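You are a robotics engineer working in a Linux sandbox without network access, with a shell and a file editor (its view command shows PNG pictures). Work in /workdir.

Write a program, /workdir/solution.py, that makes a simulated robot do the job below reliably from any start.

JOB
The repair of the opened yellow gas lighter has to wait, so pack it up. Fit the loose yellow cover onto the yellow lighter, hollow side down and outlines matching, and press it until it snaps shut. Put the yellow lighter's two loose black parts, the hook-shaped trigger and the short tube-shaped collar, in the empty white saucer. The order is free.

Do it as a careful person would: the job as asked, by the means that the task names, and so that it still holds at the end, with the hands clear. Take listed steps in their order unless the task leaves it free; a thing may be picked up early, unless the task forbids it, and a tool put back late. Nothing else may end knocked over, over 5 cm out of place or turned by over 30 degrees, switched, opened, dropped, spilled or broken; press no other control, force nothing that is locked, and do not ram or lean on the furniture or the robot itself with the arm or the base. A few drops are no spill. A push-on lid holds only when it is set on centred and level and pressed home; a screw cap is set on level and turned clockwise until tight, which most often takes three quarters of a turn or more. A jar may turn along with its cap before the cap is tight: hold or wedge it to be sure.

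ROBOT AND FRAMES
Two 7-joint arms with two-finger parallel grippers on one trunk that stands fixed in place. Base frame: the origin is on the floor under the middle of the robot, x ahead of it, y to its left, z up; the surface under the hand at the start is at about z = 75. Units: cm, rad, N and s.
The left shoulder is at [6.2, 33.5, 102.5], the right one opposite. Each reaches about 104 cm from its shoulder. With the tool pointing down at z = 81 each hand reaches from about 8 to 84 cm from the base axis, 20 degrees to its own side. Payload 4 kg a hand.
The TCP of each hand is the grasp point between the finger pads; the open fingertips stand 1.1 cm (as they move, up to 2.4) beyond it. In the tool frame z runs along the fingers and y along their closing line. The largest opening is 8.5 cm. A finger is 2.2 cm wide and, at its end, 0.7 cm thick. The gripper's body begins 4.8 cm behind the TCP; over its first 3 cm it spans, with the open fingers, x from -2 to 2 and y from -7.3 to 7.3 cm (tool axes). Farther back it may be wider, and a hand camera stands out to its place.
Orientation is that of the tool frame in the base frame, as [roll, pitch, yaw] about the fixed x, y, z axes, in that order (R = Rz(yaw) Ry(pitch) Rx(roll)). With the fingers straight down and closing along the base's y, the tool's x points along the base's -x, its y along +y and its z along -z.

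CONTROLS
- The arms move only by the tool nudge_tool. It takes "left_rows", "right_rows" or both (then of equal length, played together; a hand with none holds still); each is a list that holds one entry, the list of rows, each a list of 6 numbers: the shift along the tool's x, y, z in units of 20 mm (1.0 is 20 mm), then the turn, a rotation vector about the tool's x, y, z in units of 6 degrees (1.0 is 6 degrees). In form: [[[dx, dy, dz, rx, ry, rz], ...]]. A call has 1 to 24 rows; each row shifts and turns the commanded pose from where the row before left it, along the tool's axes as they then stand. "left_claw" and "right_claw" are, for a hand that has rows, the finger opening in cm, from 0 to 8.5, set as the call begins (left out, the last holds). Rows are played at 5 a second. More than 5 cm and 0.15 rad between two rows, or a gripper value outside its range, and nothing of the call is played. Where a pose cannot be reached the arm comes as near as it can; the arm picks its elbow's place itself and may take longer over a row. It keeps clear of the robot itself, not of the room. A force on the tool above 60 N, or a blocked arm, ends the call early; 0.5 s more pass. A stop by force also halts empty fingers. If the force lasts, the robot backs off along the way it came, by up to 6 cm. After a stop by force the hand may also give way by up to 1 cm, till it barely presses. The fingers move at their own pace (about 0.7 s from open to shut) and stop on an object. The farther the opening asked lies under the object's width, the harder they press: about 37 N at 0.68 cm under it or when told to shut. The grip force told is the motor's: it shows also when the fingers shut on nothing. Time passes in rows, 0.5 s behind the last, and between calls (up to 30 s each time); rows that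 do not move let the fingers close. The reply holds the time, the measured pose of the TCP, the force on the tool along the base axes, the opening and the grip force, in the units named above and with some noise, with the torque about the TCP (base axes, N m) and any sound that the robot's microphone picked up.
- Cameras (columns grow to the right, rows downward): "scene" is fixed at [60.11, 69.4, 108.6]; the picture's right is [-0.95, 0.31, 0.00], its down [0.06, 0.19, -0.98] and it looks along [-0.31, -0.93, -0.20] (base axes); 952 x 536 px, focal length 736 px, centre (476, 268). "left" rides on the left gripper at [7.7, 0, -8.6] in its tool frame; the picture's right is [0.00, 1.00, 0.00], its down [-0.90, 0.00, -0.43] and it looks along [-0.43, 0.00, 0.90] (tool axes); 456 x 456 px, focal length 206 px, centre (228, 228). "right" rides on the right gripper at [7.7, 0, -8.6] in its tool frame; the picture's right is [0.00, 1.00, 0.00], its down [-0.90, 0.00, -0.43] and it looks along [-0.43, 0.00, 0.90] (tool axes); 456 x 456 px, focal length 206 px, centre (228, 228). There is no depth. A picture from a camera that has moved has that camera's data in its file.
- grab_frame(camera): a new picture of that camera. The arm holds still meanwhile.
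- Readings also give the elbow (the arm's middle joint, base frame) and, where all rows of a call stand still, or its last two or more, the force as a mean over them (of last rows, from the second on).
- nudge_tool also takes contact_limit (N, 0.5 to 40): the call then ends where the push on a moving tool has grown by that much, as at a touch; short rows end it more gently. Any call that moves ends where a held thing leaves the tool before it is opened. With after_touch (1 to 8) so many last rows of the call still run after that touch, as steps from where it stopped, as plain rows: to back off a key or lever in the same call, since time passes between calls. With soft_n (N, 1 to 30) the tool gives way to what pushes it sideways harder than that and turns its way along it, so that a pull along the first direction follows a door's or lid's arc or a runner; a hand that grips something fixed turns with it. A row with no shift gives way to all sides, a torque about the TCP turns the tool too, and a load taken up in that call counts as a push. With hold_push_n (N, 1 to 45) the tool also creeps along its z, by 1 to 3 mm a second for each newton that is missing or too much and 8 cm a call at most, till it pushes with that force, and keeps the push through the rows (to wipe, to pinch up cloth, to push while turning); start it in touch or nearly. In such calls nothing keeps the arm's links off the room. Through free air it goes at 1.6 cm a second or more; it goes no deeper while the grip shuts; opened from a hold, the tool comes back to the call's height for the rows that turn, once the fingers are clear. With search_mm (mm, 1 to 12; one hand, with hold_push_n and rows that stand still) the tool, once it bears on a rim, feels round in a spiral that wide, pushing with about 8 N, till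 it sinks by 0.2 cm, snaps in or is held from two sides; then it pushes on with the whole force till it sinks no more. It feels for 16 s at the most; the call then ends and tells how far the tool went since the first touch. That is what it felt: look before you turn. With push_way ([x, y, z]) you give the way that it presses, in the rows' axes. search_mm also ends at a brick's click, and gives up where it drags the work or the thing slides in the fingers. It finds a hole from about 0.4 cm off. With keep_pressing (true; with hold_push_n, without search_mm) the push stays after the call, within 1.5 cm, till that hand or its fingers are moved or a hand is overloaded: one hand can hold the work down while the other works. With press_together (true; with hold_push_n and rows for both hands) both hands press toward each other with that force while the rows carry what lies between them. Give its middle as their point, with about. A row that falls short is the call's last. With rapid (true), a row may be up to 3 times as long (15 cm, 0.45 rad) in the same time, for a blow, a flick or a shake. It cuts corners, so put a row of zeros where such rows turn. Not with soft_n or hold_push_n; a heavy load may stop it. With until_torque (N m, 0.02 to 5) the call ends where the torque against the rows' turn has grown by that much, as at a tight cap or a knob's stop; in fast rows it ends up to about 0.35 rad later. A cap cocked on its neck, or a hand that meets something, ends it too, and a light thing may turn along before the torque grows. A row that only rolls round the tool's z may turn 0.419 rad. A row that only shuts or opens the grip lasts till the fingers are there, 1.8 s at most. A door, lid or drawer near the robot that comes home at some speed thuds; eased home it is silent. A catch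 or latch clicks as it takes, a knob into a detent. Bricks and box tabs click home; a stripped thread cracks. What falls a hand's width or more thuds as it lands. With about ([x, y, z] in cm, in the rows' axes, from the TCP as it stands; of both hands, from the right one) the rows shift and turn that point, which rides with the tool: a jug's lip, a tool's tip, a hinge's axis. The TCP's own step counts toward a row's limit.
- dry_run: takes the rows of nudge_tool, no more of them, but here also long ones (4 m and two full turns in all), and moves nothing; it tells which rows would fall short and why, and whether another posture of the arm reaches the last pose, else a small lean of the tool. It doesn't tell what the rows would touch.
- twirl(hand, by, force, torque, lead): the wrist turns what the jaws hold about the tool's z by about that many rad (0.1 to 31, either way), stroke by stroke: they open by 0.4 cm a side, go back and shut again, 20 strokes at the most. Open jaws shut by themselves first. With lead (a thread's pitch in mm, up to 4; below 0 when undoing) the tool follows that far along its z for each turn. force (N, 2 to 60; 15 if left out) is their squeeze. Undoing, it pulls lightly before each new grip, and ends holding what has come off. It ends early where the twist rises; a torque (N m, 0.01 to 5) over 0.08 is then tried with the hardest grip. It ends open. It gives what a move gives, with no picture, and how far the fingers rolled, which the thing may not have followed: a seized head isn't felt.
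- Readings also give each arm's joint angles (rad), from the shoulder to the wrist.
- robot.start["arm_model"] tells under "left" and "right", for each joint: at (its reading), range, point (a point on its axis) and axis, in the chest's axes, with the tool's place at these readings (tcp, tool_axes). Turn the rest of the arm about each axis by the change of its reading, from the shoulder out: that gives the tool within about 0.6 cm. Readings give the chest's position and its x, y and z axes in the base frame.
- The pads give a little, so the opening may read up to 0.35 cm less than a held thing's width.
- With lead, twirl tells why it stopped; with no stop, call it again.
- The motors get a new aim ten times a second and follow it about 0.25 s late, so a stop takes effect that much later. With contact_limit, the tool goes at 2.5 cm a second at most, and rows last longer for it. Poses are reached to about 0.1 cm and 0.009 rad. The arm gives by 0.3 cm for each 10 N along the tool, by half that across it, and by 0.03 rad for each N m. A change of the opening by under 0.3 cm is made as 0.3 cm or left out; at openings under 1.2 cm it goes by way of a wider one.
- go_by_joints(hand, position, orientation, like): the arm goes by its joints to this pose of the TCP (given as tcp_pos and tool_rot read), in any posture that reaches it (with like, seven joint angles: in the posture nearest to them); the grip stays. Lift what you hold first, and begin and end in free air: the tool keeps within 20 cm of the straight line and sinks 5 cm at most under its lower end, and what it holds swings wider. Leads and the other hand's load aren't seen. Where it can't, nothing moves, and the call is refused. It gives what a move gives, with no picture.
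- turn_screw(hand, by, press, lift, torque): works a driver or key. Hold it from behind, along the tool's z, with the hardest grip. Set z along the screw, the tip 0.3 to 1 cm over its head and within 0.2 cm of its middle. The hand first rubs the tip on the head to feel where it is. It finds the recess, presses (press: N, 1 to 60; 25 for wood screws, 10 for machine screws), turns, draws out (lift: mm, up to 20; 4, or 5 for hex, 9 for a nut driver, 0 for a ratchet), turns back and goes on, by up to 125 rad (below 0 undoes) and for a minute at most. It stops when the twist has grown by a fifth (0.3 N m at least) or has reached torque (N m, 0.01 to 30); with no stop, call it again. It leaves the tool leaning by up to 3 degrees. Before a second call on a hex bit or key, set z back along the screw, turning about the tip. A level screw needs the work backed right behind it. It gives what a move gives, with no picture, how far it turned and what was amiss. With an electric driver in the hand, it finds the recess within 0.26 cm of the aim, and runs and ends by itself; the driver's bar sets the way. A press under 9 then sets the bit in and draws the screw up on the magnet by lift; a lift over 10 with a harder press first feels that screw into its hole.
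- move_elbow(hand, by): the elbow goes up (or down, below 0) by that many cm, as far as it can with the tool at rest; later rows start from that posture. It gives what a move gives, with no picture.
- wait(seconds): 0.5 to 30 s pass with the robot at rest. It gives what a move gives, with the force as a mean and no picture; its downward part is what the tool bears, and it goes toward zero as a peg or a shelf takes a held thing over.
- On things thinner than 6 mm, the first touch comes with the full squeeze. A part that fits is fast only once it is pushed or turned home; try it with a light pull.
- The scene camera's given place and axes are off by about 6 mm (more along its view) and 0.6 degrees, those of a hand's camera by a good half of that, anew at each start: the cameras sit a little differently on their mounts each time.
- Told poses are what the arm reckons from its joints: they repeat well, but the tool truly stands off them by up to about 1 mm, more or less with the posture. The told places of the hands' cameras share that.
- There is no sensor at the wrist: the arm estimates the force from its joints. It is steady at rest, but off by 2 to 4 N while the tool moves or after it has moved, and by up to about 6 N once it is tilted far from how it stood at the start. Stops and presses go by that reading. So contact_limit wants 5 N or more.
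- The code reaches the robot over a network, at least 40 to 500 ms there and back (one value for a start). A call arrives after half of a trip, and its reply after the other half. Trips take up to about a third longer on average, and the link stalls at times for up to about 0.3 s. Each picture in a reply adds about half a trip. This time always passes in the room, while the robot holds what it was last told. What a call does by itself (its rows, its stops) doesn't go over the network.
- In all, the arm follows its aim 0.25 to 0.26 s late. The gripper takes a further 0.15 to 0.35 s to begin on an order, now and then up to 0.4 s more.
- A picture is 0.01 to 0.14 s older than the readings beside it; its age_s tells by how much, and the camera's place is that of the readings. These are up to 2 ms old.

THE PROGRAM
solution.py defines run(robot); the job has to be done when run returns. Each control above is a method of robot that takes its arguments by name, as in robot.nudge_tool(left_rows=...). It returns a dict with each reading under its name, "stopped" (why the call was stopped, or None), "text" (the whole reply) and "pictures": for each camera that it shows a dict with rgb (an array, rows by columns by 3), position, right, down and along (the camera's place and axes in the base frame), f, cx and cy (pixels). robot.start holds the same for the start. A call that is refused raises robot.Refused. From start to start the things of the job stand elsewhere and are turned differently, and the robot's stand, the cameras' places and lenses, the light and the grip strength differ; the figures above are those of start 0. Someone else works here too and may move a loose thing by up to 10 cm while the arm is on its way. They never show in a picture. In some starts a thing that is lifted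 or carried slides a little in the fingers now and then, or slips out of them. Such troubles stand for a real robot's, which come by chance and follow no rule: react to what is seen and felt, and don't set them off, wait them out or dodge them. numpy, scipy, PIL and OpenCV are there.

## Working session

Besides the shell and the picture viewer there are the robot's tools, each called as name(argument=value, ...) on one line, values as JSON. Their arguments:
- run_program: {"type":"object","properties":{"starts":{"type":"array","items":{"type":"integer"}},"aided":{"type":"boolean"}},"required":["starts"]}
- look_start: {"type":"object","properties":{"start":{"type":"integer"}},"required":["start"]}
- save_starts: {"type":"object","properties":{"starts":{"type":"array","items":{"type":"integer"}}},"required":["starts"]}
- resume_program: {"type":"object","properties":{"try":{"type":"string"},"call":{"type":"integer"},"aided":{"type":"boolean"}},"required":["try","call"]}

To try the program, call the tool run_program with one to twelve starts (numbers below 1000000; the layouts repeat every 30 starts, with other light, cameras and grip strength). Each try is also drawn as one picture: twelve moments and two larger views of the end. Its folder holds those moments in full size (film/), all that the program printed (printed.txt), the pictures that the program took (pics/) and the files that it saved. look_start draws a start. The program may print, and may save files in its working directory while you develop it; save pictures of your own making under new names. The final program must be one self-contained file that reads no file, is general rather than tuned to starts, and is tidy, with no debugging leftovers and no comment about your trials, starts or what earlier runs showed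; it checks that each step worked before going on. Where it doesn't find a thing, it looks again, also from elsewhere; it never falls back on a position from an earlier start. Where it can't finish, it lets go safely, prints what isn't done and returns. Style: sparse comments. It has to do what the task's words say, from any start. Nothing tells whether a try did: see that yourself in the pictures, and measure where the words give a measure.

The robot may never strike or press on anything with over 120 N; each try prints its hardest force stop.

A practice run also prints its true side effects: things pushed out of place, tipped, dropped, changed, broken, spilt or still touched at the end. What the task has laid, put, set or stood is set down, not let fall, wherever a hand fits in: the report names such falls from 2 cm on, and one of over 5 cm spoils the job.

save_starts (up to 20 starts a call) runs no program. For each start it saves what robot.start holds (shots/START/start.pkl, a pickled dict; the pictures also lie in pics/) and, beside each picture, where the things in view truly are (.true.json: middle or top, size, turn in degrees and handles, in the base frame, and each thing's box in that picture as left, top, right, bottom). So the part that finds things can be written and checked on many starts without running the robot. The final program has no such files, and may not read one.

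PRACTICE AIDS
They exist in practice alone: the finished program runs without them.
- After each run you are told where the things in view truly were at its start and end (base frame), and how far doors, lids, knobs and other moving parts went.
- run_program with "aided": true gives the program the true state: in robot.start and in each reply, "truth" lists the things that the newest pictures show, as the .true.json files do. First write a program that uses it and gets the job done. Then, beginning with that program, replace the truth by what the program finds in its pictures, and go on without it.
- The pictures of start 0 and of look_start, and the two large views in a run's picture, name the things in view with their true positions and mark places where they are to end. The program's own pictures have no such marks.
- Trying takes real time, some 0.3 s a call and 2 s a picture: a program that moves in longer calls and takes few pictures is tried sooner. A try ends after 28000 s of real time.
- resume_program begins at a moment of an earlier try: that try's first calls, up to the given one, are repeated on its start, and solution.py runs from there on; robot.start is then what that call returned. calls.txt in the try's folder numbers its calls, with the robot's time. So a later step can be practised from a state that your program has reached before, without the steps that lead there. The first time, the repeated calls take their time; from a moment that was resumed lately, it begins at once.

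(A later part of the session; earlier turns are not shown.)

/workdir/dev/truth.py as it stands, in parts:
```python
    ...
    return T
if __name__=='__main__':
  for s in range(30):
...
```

View /workdir/dev/m_left0.png

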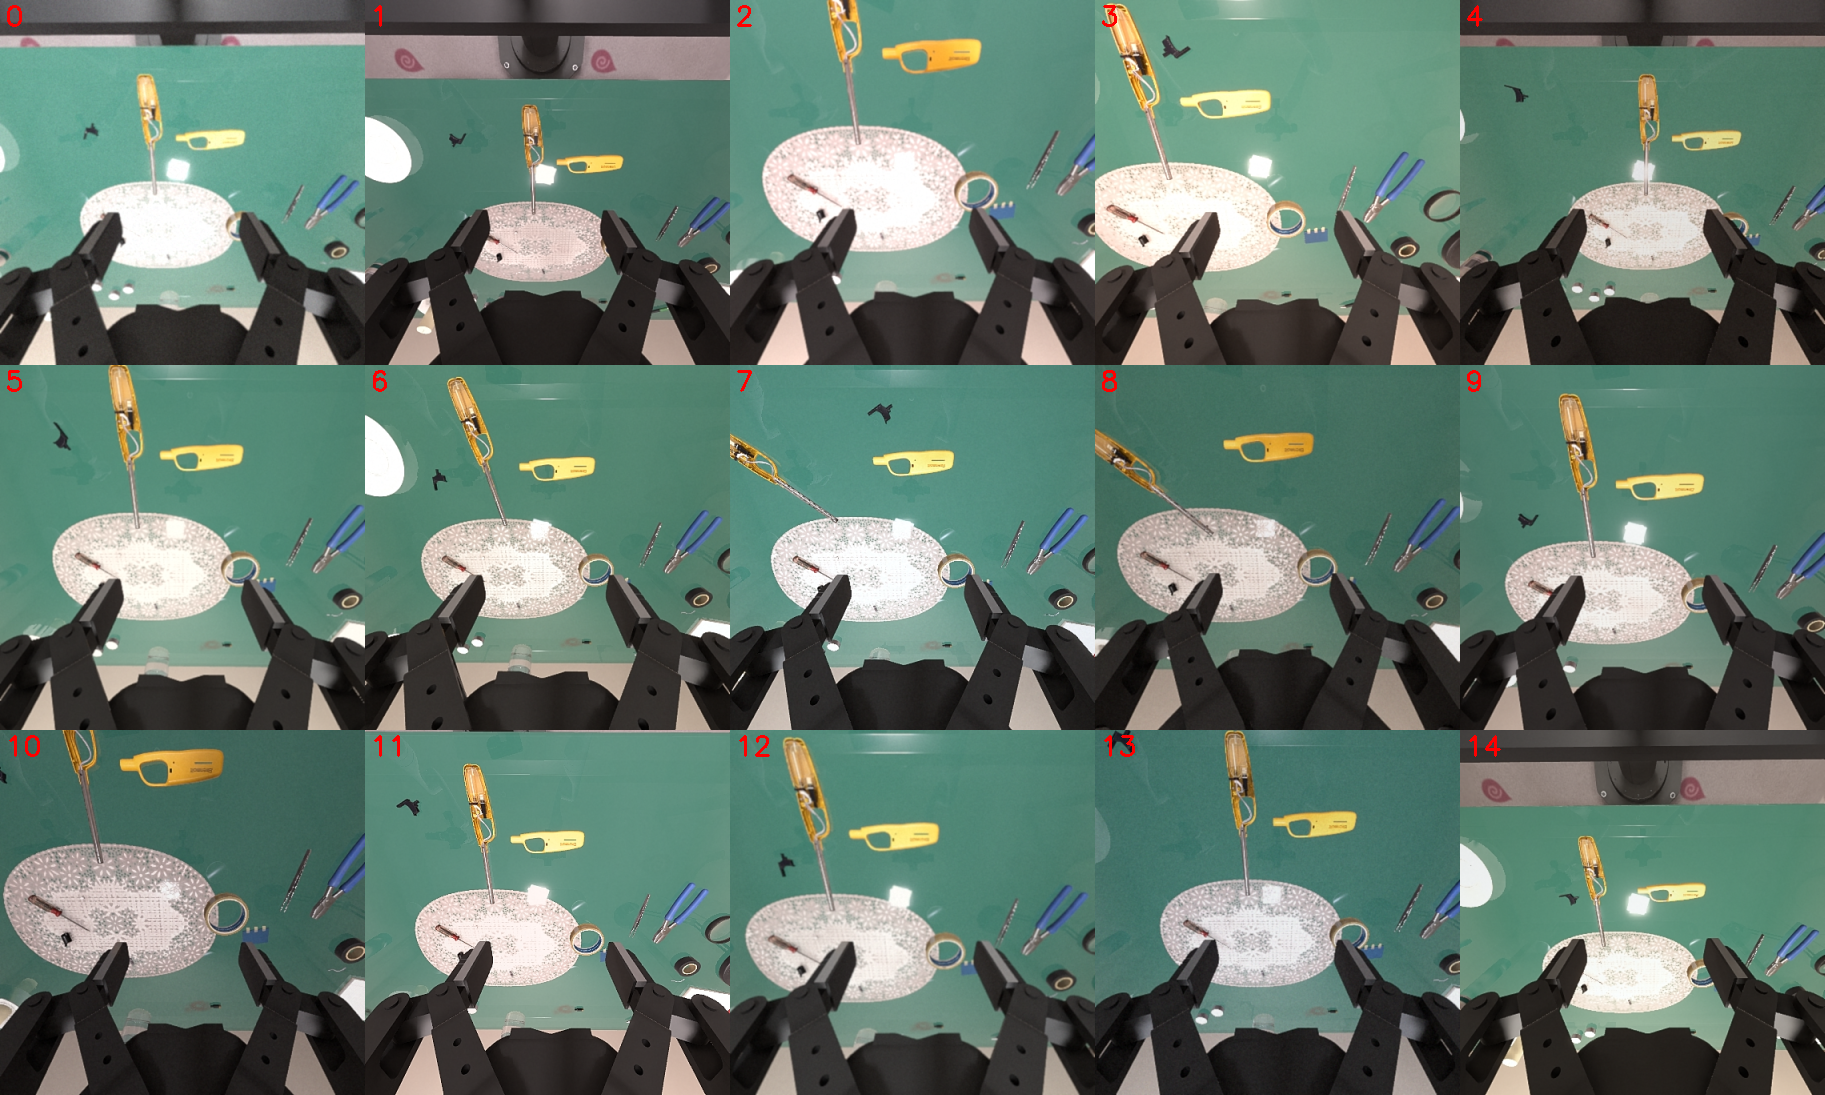

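View /workdir/dev/m_scene0.png

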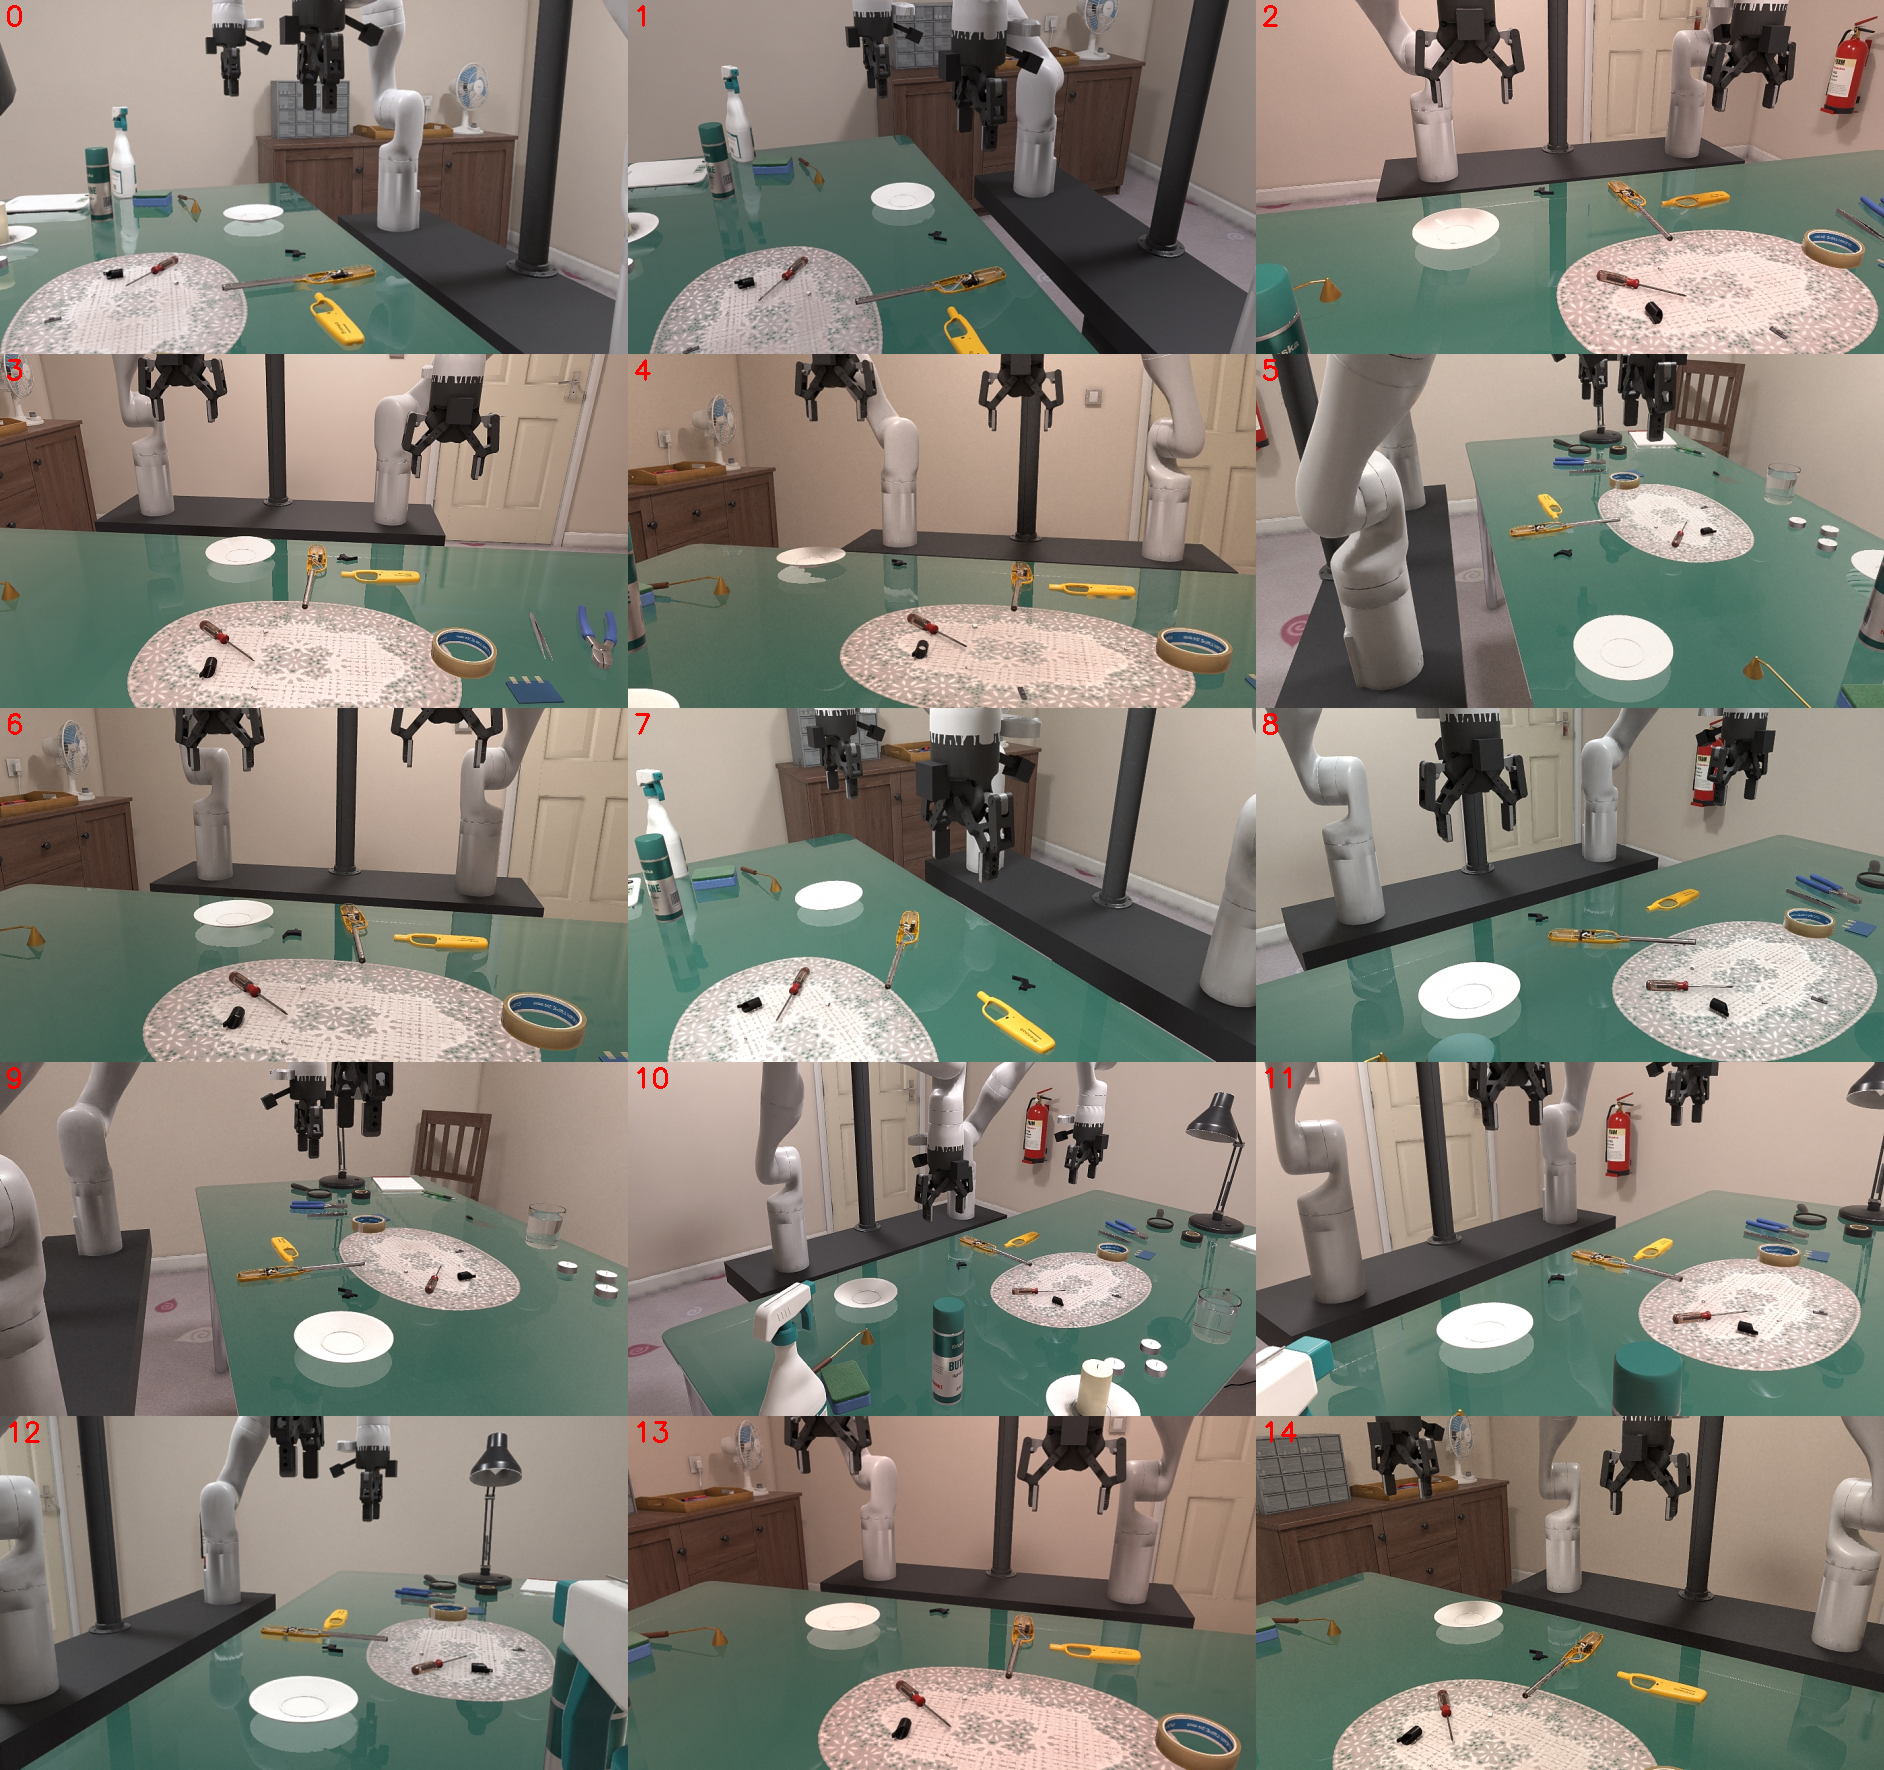

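```bash
cd /workdir; cat > dev/lib0.py <<'E'
import numpy as np, pickle, cv2
from scipy.spatial.transform import Rotation as Rot

def down(yaw):
    return Rot.from_euler('z', yaw).as_matrix() @ np.diag([-1., 1., -1.])

class Bot:
    def __init__(s, robot):
        s.r = robot; s.last = robot.start; s.log=[]
    def pose(s, h):
        return np.array(s.last[h+'_tcp_pos'], float), Rot.from_euler('xyz', s.last[h+'_tool_rot']).as_matrix()
    def rows(s, h, p, R, step=3.0, turn=0.14, start=None):
        p0, R0 = start or s.pose(h)
        rv = Rot.from_matrix(R0.T @ R).as_rotvec()
        n = int(max(1, np.ceil(np.linalg.norm(p-p0)/step), np.ceil(np.linalg.norm(rv)/turn)))
        out=[]
        for i in range(n):
            Ri = R0 @ Rot.from_rotvec(rv*i/n).as_matrix()
            out.append([*map(float,Ri.T @ (p-p0)/n/2), *map(float,rv/n/np.radians(6))])
        return out
    def move(s, h, p, R=None, claw=None, step=3.0, turn=0.14, **kw):
        p=np.array(p,float)
        if R is None: R=s.pose(h)[1]
        rows=s.rows(h,p,R,step,turn)
        for i in range(0,len(rows),24):
            a={h+'_rows':[rows[i:i+24]]}
            if claw is not None: a[h+'_claw']=claw
            s.last=s.r.nudge_tool(**a,**kw)
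            if s.last['stopped']: print('stopped',s.last['stopped']); break
        q,Q=s.pose(h)
        print('move',h,np.round(p,2),'err',np.round(q-p,2),np.round(Rot.from_matrix(R.T@Q).as_rotvec(),4),'F',s.last[h+'_contact_force'],'open',s.last[h+'_opening'],s.last[h+'_finger_force'],'t',s.last['time'],'pics',list(s.last.get('pictures',{})))
        return s.last
    def snap(s,h,tag):
        r=s.r.grab_frame(camera=h)
        pic=r['pictures'][h]
        s.log.append(dict(tag=tag,hand=h,pic=pic,reply={k:v for k,v in r.items() if k!='pictures'}, last={k:v for k,v in s.last.items() if k!='pictures'}))
        return pic
    def save(s):
        pickle.dump(s.log,open('log.pkl','wb'))
E
cp dev/lib0.py solution.py; cat >> solution.py <<'E'

def run(robot):
    b=Bot(robot)
    T={t['name']:t for t in robot.start['truth']} if isinstance(robot.start['truth'],list) else robot.start['truth']
    print(type(robot.start['truth']), list(T))
    c=np.array(T['lighter cover']['centre']); l=np.array(T['gas lighter']['centre'])
    r=b.move('left',[c[0]+3,c[1],84],down(0)); print(r['text']); print(r.keys())
    b.snap('left','cover84')
    b.move('left',[c[0]+3,c[1],79],down(0)); b.snap('left','cover79')
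    b.move('left',[c[0],c[1],79],down(-np.pi/2)); b.snap('left','cover79along')
    b.move('left',[c[0],c[1],84],down(-np.pi/2))
    b.move('left',[l[0]-5,l[1]-3,84],down(-np.pi/2)); b.snap('left','l84')
    b.move('left',[l[0]-5,l[1]-3,79.5],down(-np.pi/2)); b.snap('left','l79')
    b.move('left',[l[0]-5,l[1],79.5],down(0)); b.snap('left','l79along')
    b.move('left',[l[0]-5,l[1],90],down(0))
    b.move('left',[40,25,100],down(0))
    t=np.array(T['lighter trigger']['centre']); k=np.array(T['lighter collar']['centre'])
    b.move('right',[t[0]+3,t[1],90],down(0)); 
    b.move('right',[t[0]+3,t[1],79],down(0)); b.snap('right','trig')
    b.move('right',[t[0]+3,t[1],86],down(0)); 
    b.move('right',[k[0],k[1],86],down(0)); 
    b.move('right',[k[0]+2,k[1],80],down(0)); b.snap('right','collar')
    b.move('right',[k[0],k[1]+2,80],down(np.pi/2)); b.snap('right','collar2')
    b.move('right',[k[0],k[1],90],down(0)); 
    b.save()
E
```

```text
(no output)
```

run_program(starts=[0], aided=true)

```text
start 0: the program ran to its end; ended at 41 s after 25 calls; force stops 0; side effects: none; picture: runs/003_start0/film.png
truly, at the start (base frame, cm): gas lighter middle [38.1, -4.5, 75.7], turned 0.0 degrees; lighter trigger middle [35.8, -18.5, 75.4], turned -128.0 degrees; parts saucer middle [38.7, -46.5, 76.0], turned -93.0 degrees; lighter collar middle [69.0, -16.6, 75.9], turned -174.0 degrees; ignition wire middle [35.5, -4.2, 76.1]; yellow lighter igniter button middle [32.7, -3.9, 75.9], slid to -0.0 (shut 0.0, open 0.4); gas hose middle [34.8, -4.5, 75.6]; lighter cover middle [37.5, 8.7, 75.5], turned -90.0 degrees; can cap middle [75.0, -58.0, 91.1], turned 110.0 degrees; nozzle insulator middle [58.7, -10.5, 75.4], turned -62.0 degrees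; candle snuffer middle [53.6, -66.6, 76.6], turned -78.0 degrees; lace mat middle [65.0, -5.0, 75.0], its own corners [[52.6, 12.3, 75.0], [52.6, -22.3, 75.0], [77.4, -22.3, 75.0], [77.4, 12.3, 75.0]], 100% lying open; butane can middle [75.0, -58.0, 82.8], turned 110.0 degrees; tape roll middle [62.2, 19.5, 76.3], turned -70.0 degrees; small screwdriver middle [62.5, -15.7, 75.8], turned 51.0 degrees; sponge middle [63.0, -71.0, 76.6]
truly, at the end (base frame, cm): gas lighter middle [38.1, -4.5, 75.7], turned 0.0 degrees; lighter trigger middle [35.8, -18.5, 75.4], turned -128.0 degrees; parts saucer middle [38.7, -46.5, 76.0], turned -93.0 degrees; lighter collar middle [69.0, -16.6, 75.9], turned -174.0 degrees; small screwdriver middle [62.5, -15.7, 75.8], turned 51.0 degrees; nozzle insulator middle [58.7, -10.5, 75.4], turned -62.0 degrees; lace mat middle [65.0, -5.0, 75.0], its own corners [[52.6, 12.3, 75.0], [52.6, -22.3, 75.0], [77.4, -22.3, 75.0], [77.4, 12.3, 75.0]], 100% lying open; spare slide catch middle [76.0, -2.6, 75.3], turned 16.0 degrees; tealight middle [92.0, -18.0, 76.1], turned -90.0 degrees; tealight middle [90.5, -29.5, 76.1], turned -90.0 degrees; lighter cover middle [37.5, 8.7, 75.5], turned -90.0 degrees; tealight middle [96.0, -24.0, 76.1], turned -90.0 degrees; tape roll middle [62.2, 19.5, 76.3], turned -70.0 degrees; tumbler middle [98.0, -3.0, 79.6], turned -90.0 degrees; pillar candle middle [94.0, -43.0, 80.2], turned -90.0 degrees; ignition wire middle [35.5, -4.2, 76.1]
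truly, parts that move: yellow lighter igniter button slides from 0 (shut) to 4 (open) mm: -0 at the start, -0 to -0 on the way, -0 at the end; tweezer arm turns from 0 (shut) to 4 (open) degrees: -0 at the start, -0 to -0 on the way, -0 at the end; yellow lighter gas lever slides from 0 (shut) to 4 (open) mm: -0 at the start, -0 to -0 on the way, -0 at the end; yellow lighter flame lever turns from -14 (shut) to 14 (open) degrees: 0 at the start, 0 to 0 on the way, 0 at the end
143.1]
left joints allow a turn about the tool's z of: [1.571, -6.283]
chest position: [-0.01, -0.01, 102.48]
chest axes: [[1.0, 0.0, 0.0], [0.0, 1.0, 0.0], [0.0, 0.0, 1.0]]
dict_keys(['stopped', 'text', 'time', 'left_tcp_pos', 'left_tool_rot', 'left_contact_force', 'left_ft_torque', 'left_opening', 'left_finger_force', 'left_joint angles', 'left_elbow', 'right_tcp_pos', 'right_tool_rot', 'right_contact_force', 'right_ft_torque', 'right_opening', 'right_finger_force', 'right_joint angles', 'right_elbow', "left joints allow a turn about the tool's z of", 'chest position', 'chest axes', 'truth', 'pictures'])
move left [40.5  8.7 79. ] err [ 0.01 -0.08  0.02] [ 0.0006  0.002  -0.0066] F [0.4, 0.0, 0.3] open 8.51 0.1 t 4.2 pics []
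move left [37.5  8.7 79. ] err [0.07 0.02 0.04] [-0.0036 -0.      0.0068] F [0.5, -0.8, 0.4] open 8.51 0.0 t 7.9 pics []
move left [37.5  8.7 84. ] err [-0.03  0.1   0.02] [ 0.0036  0.002  -0.0052] F [-0.1, -0.8, -2.4] open 8.51 0.1 t 9.7 pics []
move left [33.1 -7.5 84. ] err [-0.07 -0.15 -0.02] [-0.0016  0.003   0.0018] F [1.0, 0.7, 1.1] open 8.51 0.1 t 11.7 pics []
move left [33.1 -7.5 79.5] err [ 0.02  0.05 -0.03] [ 0.0016 -0.003   0.0018] F [0.4, -1.7, 1.2] open 8.51 0.0 t 13.4 pics []
move left [33.1 -4.5 79.5] err [-0.01  0.02 -0.02] [-0.0036 -0.003  -0.0036] F [0.1, -0.7, 0.0] open 8.51 0.0 t 17.1 pics []
move left [33.1 -4.5 90. ] err [-0.03  0.04  0.08] [ 0.0056 -0.     -0.0004] F [0.5, -0.6, 1.4] open 8.51 0.0 t 19.2 pics []
move left [ 40.  25. 100.] err [ 0.1  -0.05  0.03] [0.0004 0.002  0.0016] F [0.6, -0.5, -0.1] open 8.51 0.1 t 22.2 pics []
move right [ 38.8 -18.5  90. ] err [-0.03  0.04 -0.05] [ 0.0036 -0.002   0.0036] F [0.0, -1.7, 0.9] open 8.51 0.0 t 25.2 pics []
move right [ 38.8 -18.5  79. ] err [0.01 0.01 0.  ] [-0.0036  0.002  -0.0046] F [0.6, 0.3, 0.6] open 8.51 0.1 t 27.0 pics []
move right [ 38.8 -18.5  86. ] err [-0.02  0.    0.04] [ 0.0006 -0.002   0.0036] F [0.0, -0.3, 0.3] open 8.51 0.1 t 28.9 pics []
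move right [ 69.  -16.6  86. ] err [ 0.    0.05 -0.14] [0.0036 0.003  0.0016] F [-0.3, 0.2, 0.5] open 8.51 0.0 t 31.9 pics []
move right [ 71.  -16.6  80. ] err [-0.01  0.13 -0.01] [-0.0046  0.002  -0.0066] F [-0.3, 0.6, 0.3] open 8.51 0.0 t 33.4 pics []
move right [ 69.  -14.6  80. ] err [0.14 0.   0.06] [ 0.0016 -0.002   0.0012] F [-0.2, -0.6, 2.0] open 8.51 0.0 t 37.2 pics []
move right [ 69.  -16.6  90. ] err [-0.09 -0.02 -0.02] [-0.0016  0.002   0.0004] F [0.5, 0.1, -1.1] open 8.51 0.0 t 40.9 pics []
```

```bash
cd /workdir; ls -R runs/003_start0 | head -60; head -40 runs/003_start0/printed.txt; cat runs/003_start0/calls.txt | head -8; cat > dev/show.py <<'E'
import pickle,cv2,numpy as np,sys
def mont(ims,cols):
    h=max(i.shape[0] for i in ims); w=max(i.shape[1] for i in ims)
    ims=[cv2.copyMakeBorder(i,0,h-i.shape[0],0,w-i.shape[1],0) for i in ims]
    while len(ims)%cols: ims.append(np.zeros_like(ims[0]))
    return np.vstack([np.hstack(ims[i:i+cols]) for i in range(0,len(ims),cols)])
if __name__=='__main__':
    L=pickle.load(open(sys.argv[1],'rb'))
    sc=float(sys.argv[2]); cols=int(sys.argv[3])
    idx=[int(a) for a in sys.argv[4:]] or range(len(L))
    ims=[]
    for i in idx:
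        e=L[i]
        im=cv2.resize(e['pic']['rgb'][...,::-1].copy(),None,fx=sc,fy=sc,interpolation=cv2.INTER_CUBIC)
        cv2.putText(im,f"{i} {e['tag']}",(5,20),0,0.6,(0,0,255),2); ims.append(im)
    cv2.imwrite('/workdir/dev/v.png',mont(ims,cols))
E
python3 dev/show.py runs/003_start0/log.pkl 1.3 3
```

```text
runs/003_start0:
calls.txt
film
film.png
log.pkl
pics
printed.txt
solution.py

runs/003_start0/film:
00_0s.png
01_8s.png
02_8s.png
03_13s.png
04_19s.png
05_19s.png
06_25s.png
07_25s.png
08_32s.png
09_37s.png
10_37s.png
11_41s.png

runs/003_start0/pics:
000_left.json
000_left.png
000_right.json
000_right.png
000_scene.json
000_scene.png
002_left.json
002_left.png
004_left.json
004_left.png
007_left.json
007_left.png
010_left.json
010_left.png
013_left.json
013_left.png
015_left.json
015_left.png
022_right.json
022_right.png
027_right.json
027_right.png
030_right.json
030_right.png
<class 'list'> ['gas lighter', 'lighter trigger', 'parts saucer', 'lighter collar', 'ignition wire', 'yellow lighter igniter button', 'gas hose', 'lighter cover', 'can cap', 'nozzle insulator', 'candle snuffer', 'lace mat', 'butane can', 'tape roll', 'small screwdriver', 'sponge']
move left [40.5  8.7 84. ] err [-0.02  0.06 -0.1 ] [0.0016 0.     0.0016] F [0.2, -0.7, 1.8] open 8.51 0.0 t 2.5 pics []
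time: 2.5
left_tcp_pos: [40.48, 8.76, 83.9]
left_tool_rot: [-3.14, 0.0, 3.14]
left_contact_force: [0.2, -0.7, 1.8]
left_ft_torque: [0.25, -0.02, 0.07]
left_opening: 8.51
left_finger_force: 0.0
left_joint angles: [0.351, 0.574, -0.37, 1.881, 0.295, 0.738, 2.258]
left_elbow: [27.51, 25.8, 137.89]
right_tcp_pos: [43.56, -45.11, 106.82]
right_tool_rot: [-3.141, 0.002, 3.14]
right_contact_force: [0.1, -0.1, 0.0]
right_ft_torque: [0.02, -0.02, 0.0]
right_opening: 8.51
right_finger_force: 0.0
right_joint angles: [0.374, 0.255, 0.901, 1.578, -0.202, 1.403, -2.601]
right_elbow: [16.61, -29.7, 143.1]
left joints allow a turn about the tool's z of: [1.571, -6.283]
chest position: [-0.01, -0.01, 102.48]
chest axes: [[1.0, 0.0, 0.0], [0.0, 1.0, 0.0], [0.0, 0.0, 1.0]]
dict_keys(['stopped', 'text', 'time', 'left_tcp_pos', 'left_tool_rot', 'left_contact_force', 'left_ft_torque', 'left_opening', 'left_finger_force', 'left_joint angles', 'left_elbow', 'right_tcp_pos', 'right_tool_rot', 'right_contact_force', 'right_ft_torque', 'right_opening', 'right_finger_force', 'right_joint angles', 'right_elbow', "left joints allow a turn about the tool's z of", 'chest position', 'chest axes', 'truth', 'pictures'])
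move left [40.5  8.7 79. ] err [ 0.01 -0.08  0.02] [ 0.0006  0.002  -0.0066] F [0.4, 0.0, 0.3] open 8.51 0.1 t 4.2 pics []
move left [37.5  8.7 79. ] err [0.07 0.02 0.04] [-0.0036 -0.      0.0068] F [0.5, -0.8, 0.4] open 8.51 0.0 t 7.9 pics []
move left [37.5  8.7 84. ] err [-0.03  0.1   0.02] [ 0.0036  0.002  -0.0052] F [-0.1, -0.8, -2.4] open 8.51 0.1 t 9.7 pics []
move left [33.1 -7.5 84. ] err [-0.07 -0.15 -0.02] [-0.0016  0.003   0.0018] F [1.0, 0.7, 1.1] open 8.51 0.1 t 11.7 pics []
move left [33.1 -7.5 79.5] err [ 0.02  0.05 -0.03] [ 0.0016 -0.003   0.0018] F [0.4, -1.7, 1.2] open 8.51 0.0 t 13.4 pics []
move left [33.1 -4.5 79.5] err [-0.01  0.02 -0.02] [-0.0036 -0.003  -0.0036] F [0.1, -0.7, 0.0] open 8.51 0.0 t 17.1 pics []
move left [33.1 -4.5 90. ] err [-0.03  0.04  0.08] [ 0.0056 -0.     -0.0004] F [0.5, -0.6, 1.4] open 8.51 0.0 t 19.2 pics []
move left [ 40.  25. 100.] err [ 0.1  -0.05  0.03] [0.0004 0.002  0.0016] F [0.6, -0.5, -0.1] open 8.51 0.1 t 22.2 pics []
move right [ 38.8 -18.5  90. ] err [-0.03  0.04 -0.05] [ 0.0036 -0.002   0.0036] F [0.0, -1.7, 0.9] open 8.51 0.0 t 25.2 pics []
move right [ 38.8 -18.5  79. ] err [0.01 0.01 0.  ] [-0.0036  0.002  -0.0046] F [0.6, 0.3, 0.6] open 8.51 0.1 t 27.0 pics []
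move right [ 38.8 -18.5  86. ] err [-0.02  0.    0.04] [ 0.0006 -0.002   0.0036] F [0.0, -0.3, 0.3] open 8.51 0.1 t 28.9 pics []
move right [ 69.  -16.6  86. ] err [ 0.    0.05 -0.14] [0.0036 0.003  0.0016] F [-0.3, 0.2, 0.5] open 8.51 0.0 t 31.9 pics []
move right [ 71.  -16.6  80. ] err [-0.01  0.13 -0.01] [-0.0046  0.002  -0.0066] F [-0.3, 0.6, 0.3] open 8.51 0.0 t 33.4 pics []
move right [ 69.  -14.6  80. ] err [0.14 0.   0.06] [ 0.0016 -0.002   0.0012] F [-0.2, -0.6, 2.0] open 8.51 0.0 t 37.2 pics []
move right [ 69.  -16.6  90. ] err [-0.09 -0.02 -0.02] [-0.0016  0.002   0.0004] F [0.5, 0.1, -1.1] open 8.51 0.0 t 40.9 pics []
1 2.5 s nudge_tool
2 2.8 s grab_frame
3 4.2 s nudge_tool
4 4.5 s grab_frame
5 7.9 s nudge_tool
6 8.2 s grab_frame
7 9.7 s nudge_tool
8 11.7 s nudge_tool
```

View /workdir/dev/v.png

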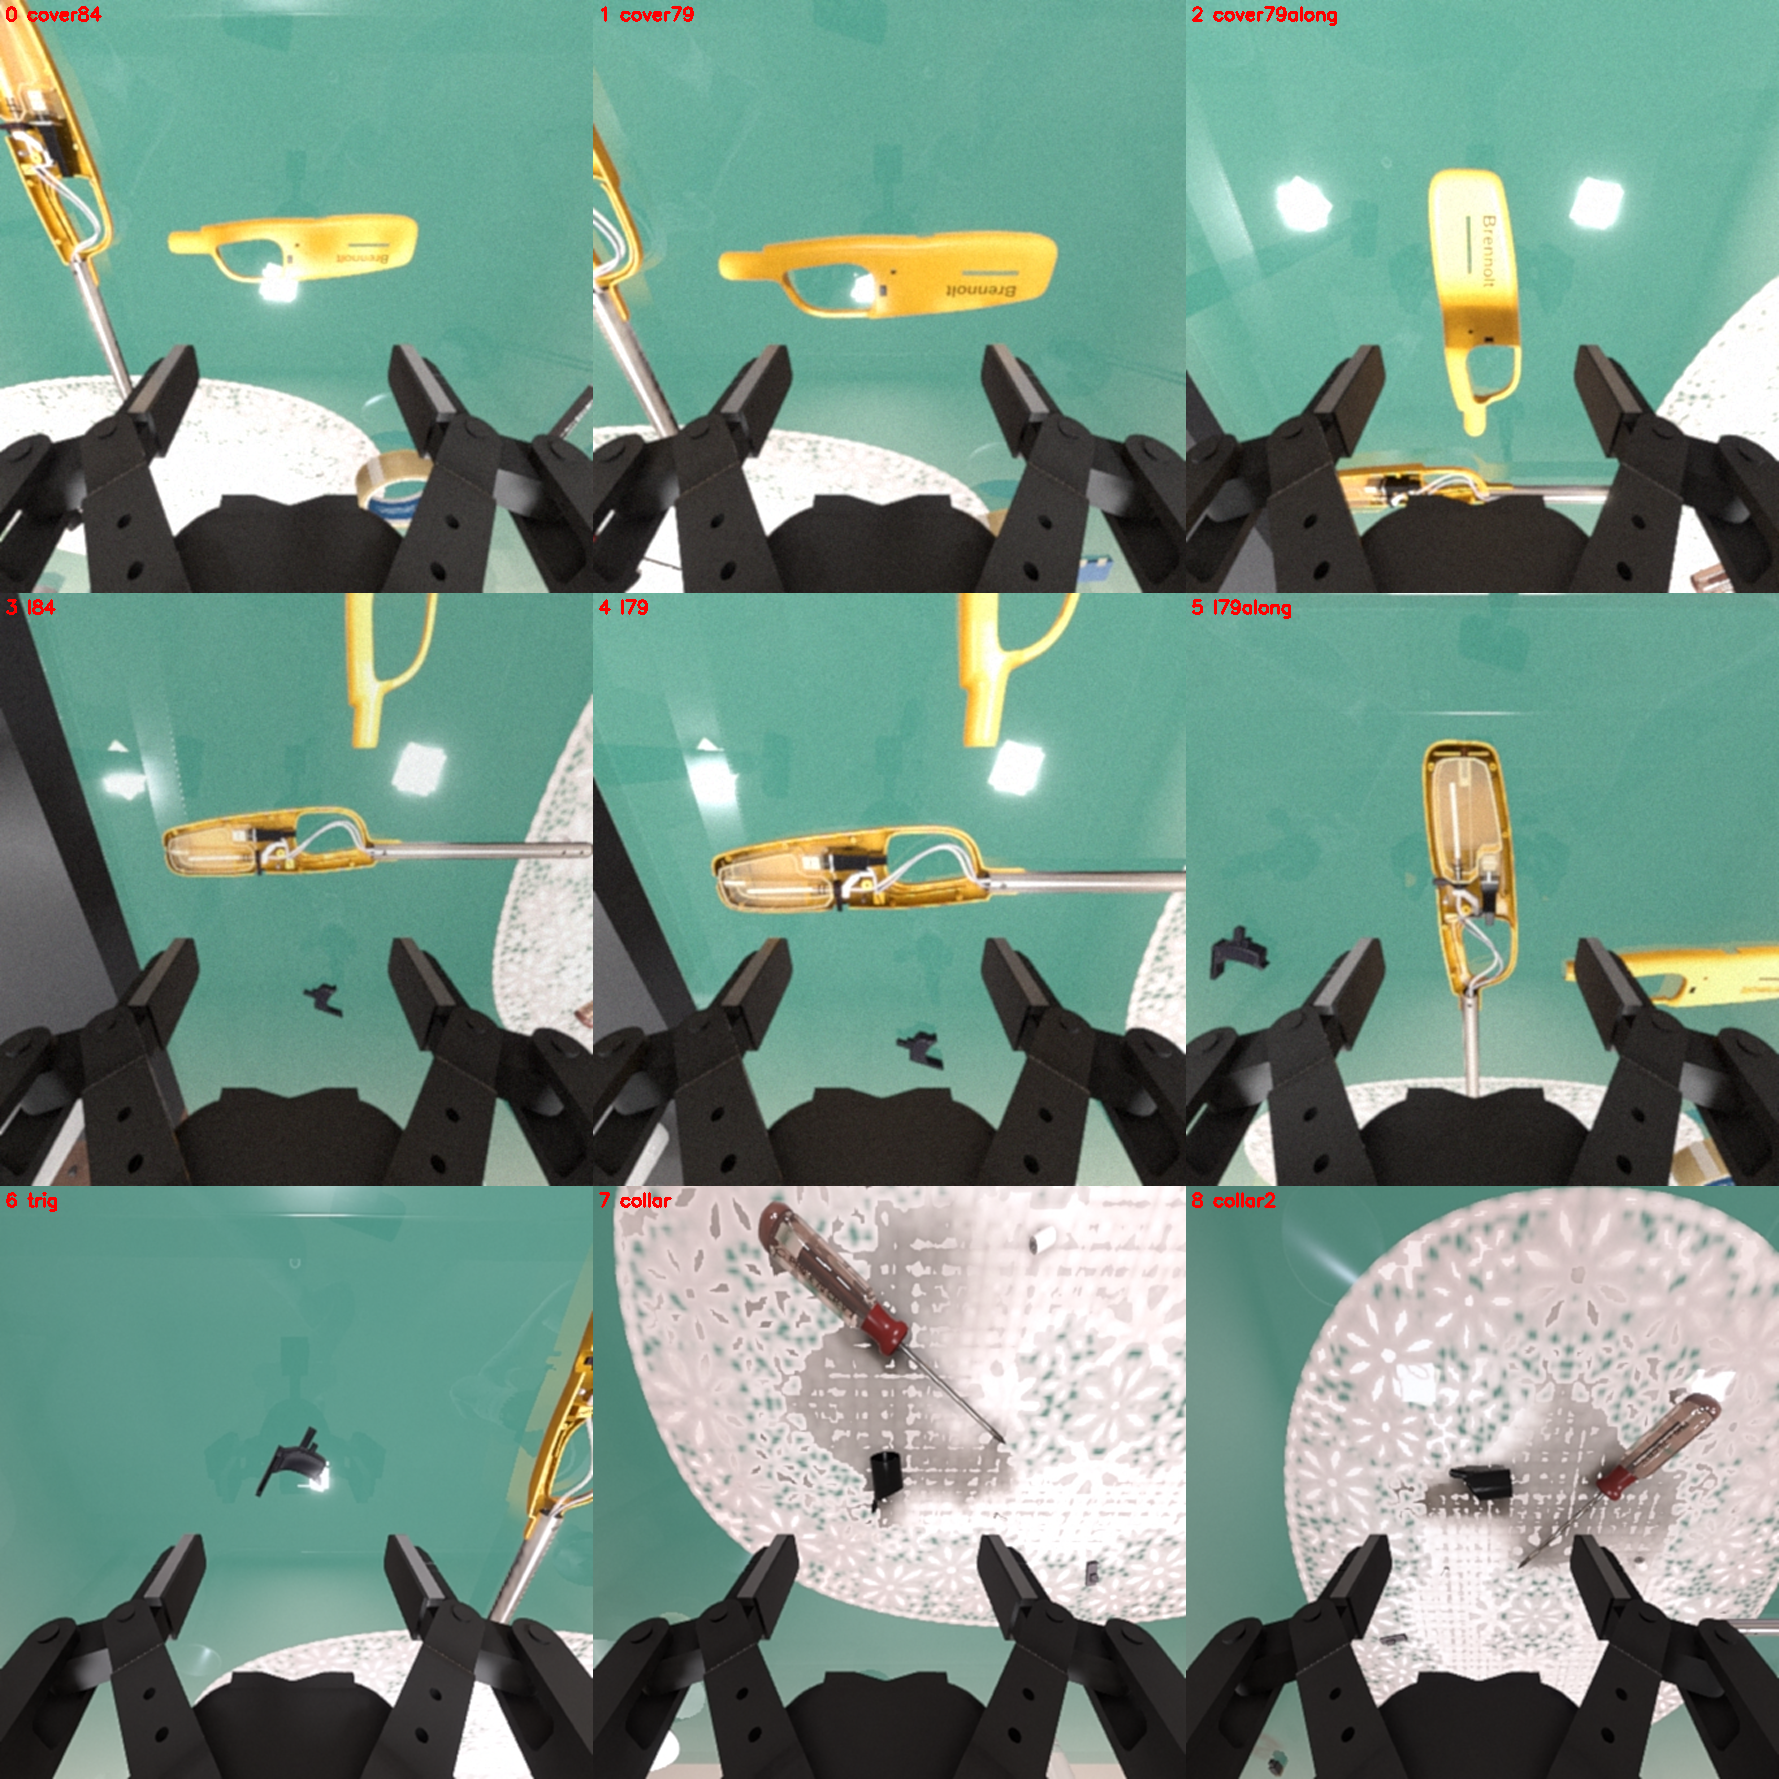

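```bash
cd /workdir; cat > dev/rect.py <<'E'
import pickle,cv2,numpy as np,sys
sys.path.insert(0,'/workdir/dev')
from show import mont
def project(pic,P):
    d=P-pic['position']; a=d@pic['along']
    return np.stack([pic['cx']+pic['f']*(d@pic['right'])/a,pic['cy']+pic['f']*(d@pic['down'])/a],-1)
def ortho(pic,c,yaw,z,w,h,res=0.02,grid=True,x0=0):
    u=(np.arange(int(w/res))+.5)*res-w/2; v=h/2-(np.arange(int(h/res))+.5)*res
    U,V=np.meshgrid(u,v)
    P=np.stack([c[0]+U*np.cos(yaw)-V*np.sin(yaw),c[1]+U*np.sin(yaw)+V*np.cos(yaw),np.full_like(U,z)],-1)
    m=(project(pic,P)-0.5).astype(np.float32)
    im=cv2.remap(pic['rgb'][...,::-1].copy(),m[...,0],m[...,1],cv2.INTER_CUBIC)
    if grid:
        for x in range(-int(w/2),int(w/2)+1):
            for y in range(-int(h/2),int(h/2)+1):
                cv2.circle(im,(int((x+w/2)/res),int((h/2-y)/res)),3 if x==0==y else 1,(255,0,0),-1)
    return im
if __name__=='__main__':
    L=pickle.load(open('runs/003_start0/log.pkl','rb'))
    ims=[ortho(L[i]['pic'],(37.5,8.7),-np.pi/2,75.1,18,7) for i in (0,1,2)]+[ortho(L[i]['pic'],(38.1-5.65,-4.5),0,75.8,18,7) for i in (3,4,5)]
    cv2.imwrite('dev/v.png',mont([ims[i] for i in (0,3,1,4,2,5)],2))
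    for e in L: print(e['tag'],{k:v for k,v in e['pic'].items() if k!='rgb'})
E
python3 dev/rect.py | head -3
```

```text
cover84 {'position': array([32.85,  8.72, 92.59]), 'right': array([ 0.0013,  1.    , -0.0019]), 'down': array([ 9.019e-01, -3.000e-04,  4.320e-01]), 'along': array([ 0.432 , -0.0023, -0.9019]), 'f': 206.0, 'cx': 228.0, 'cy': 228.0, 'age_s': 0.024}
cover79 {'position': array([32.9 ,  8.52, 87.74]), 'right': array([-0.0072,  1.    , -0.0015]), 'down': array([0.9031, 0.0071, 0.4294]), 'along': array([ 0.4294,  0.0017, -0.9031]), 'f': 206.0, 'cx': 228.0, 'cy': 228.0, 'age_s': 0.02}
cover79along {'position': array([37.59, 16.36, 87.69]), 'right': array([ 1.    , -0.0032,  0.0032]), 'down': array([-0.0043, -0.9027,  0.4302]), 'along': array([ 0.0016, -0.4302, -0.9027]), 'f': 206.0, 'cx': 228.0, 'cy': 228.0, 'age_s': 0.021}
```

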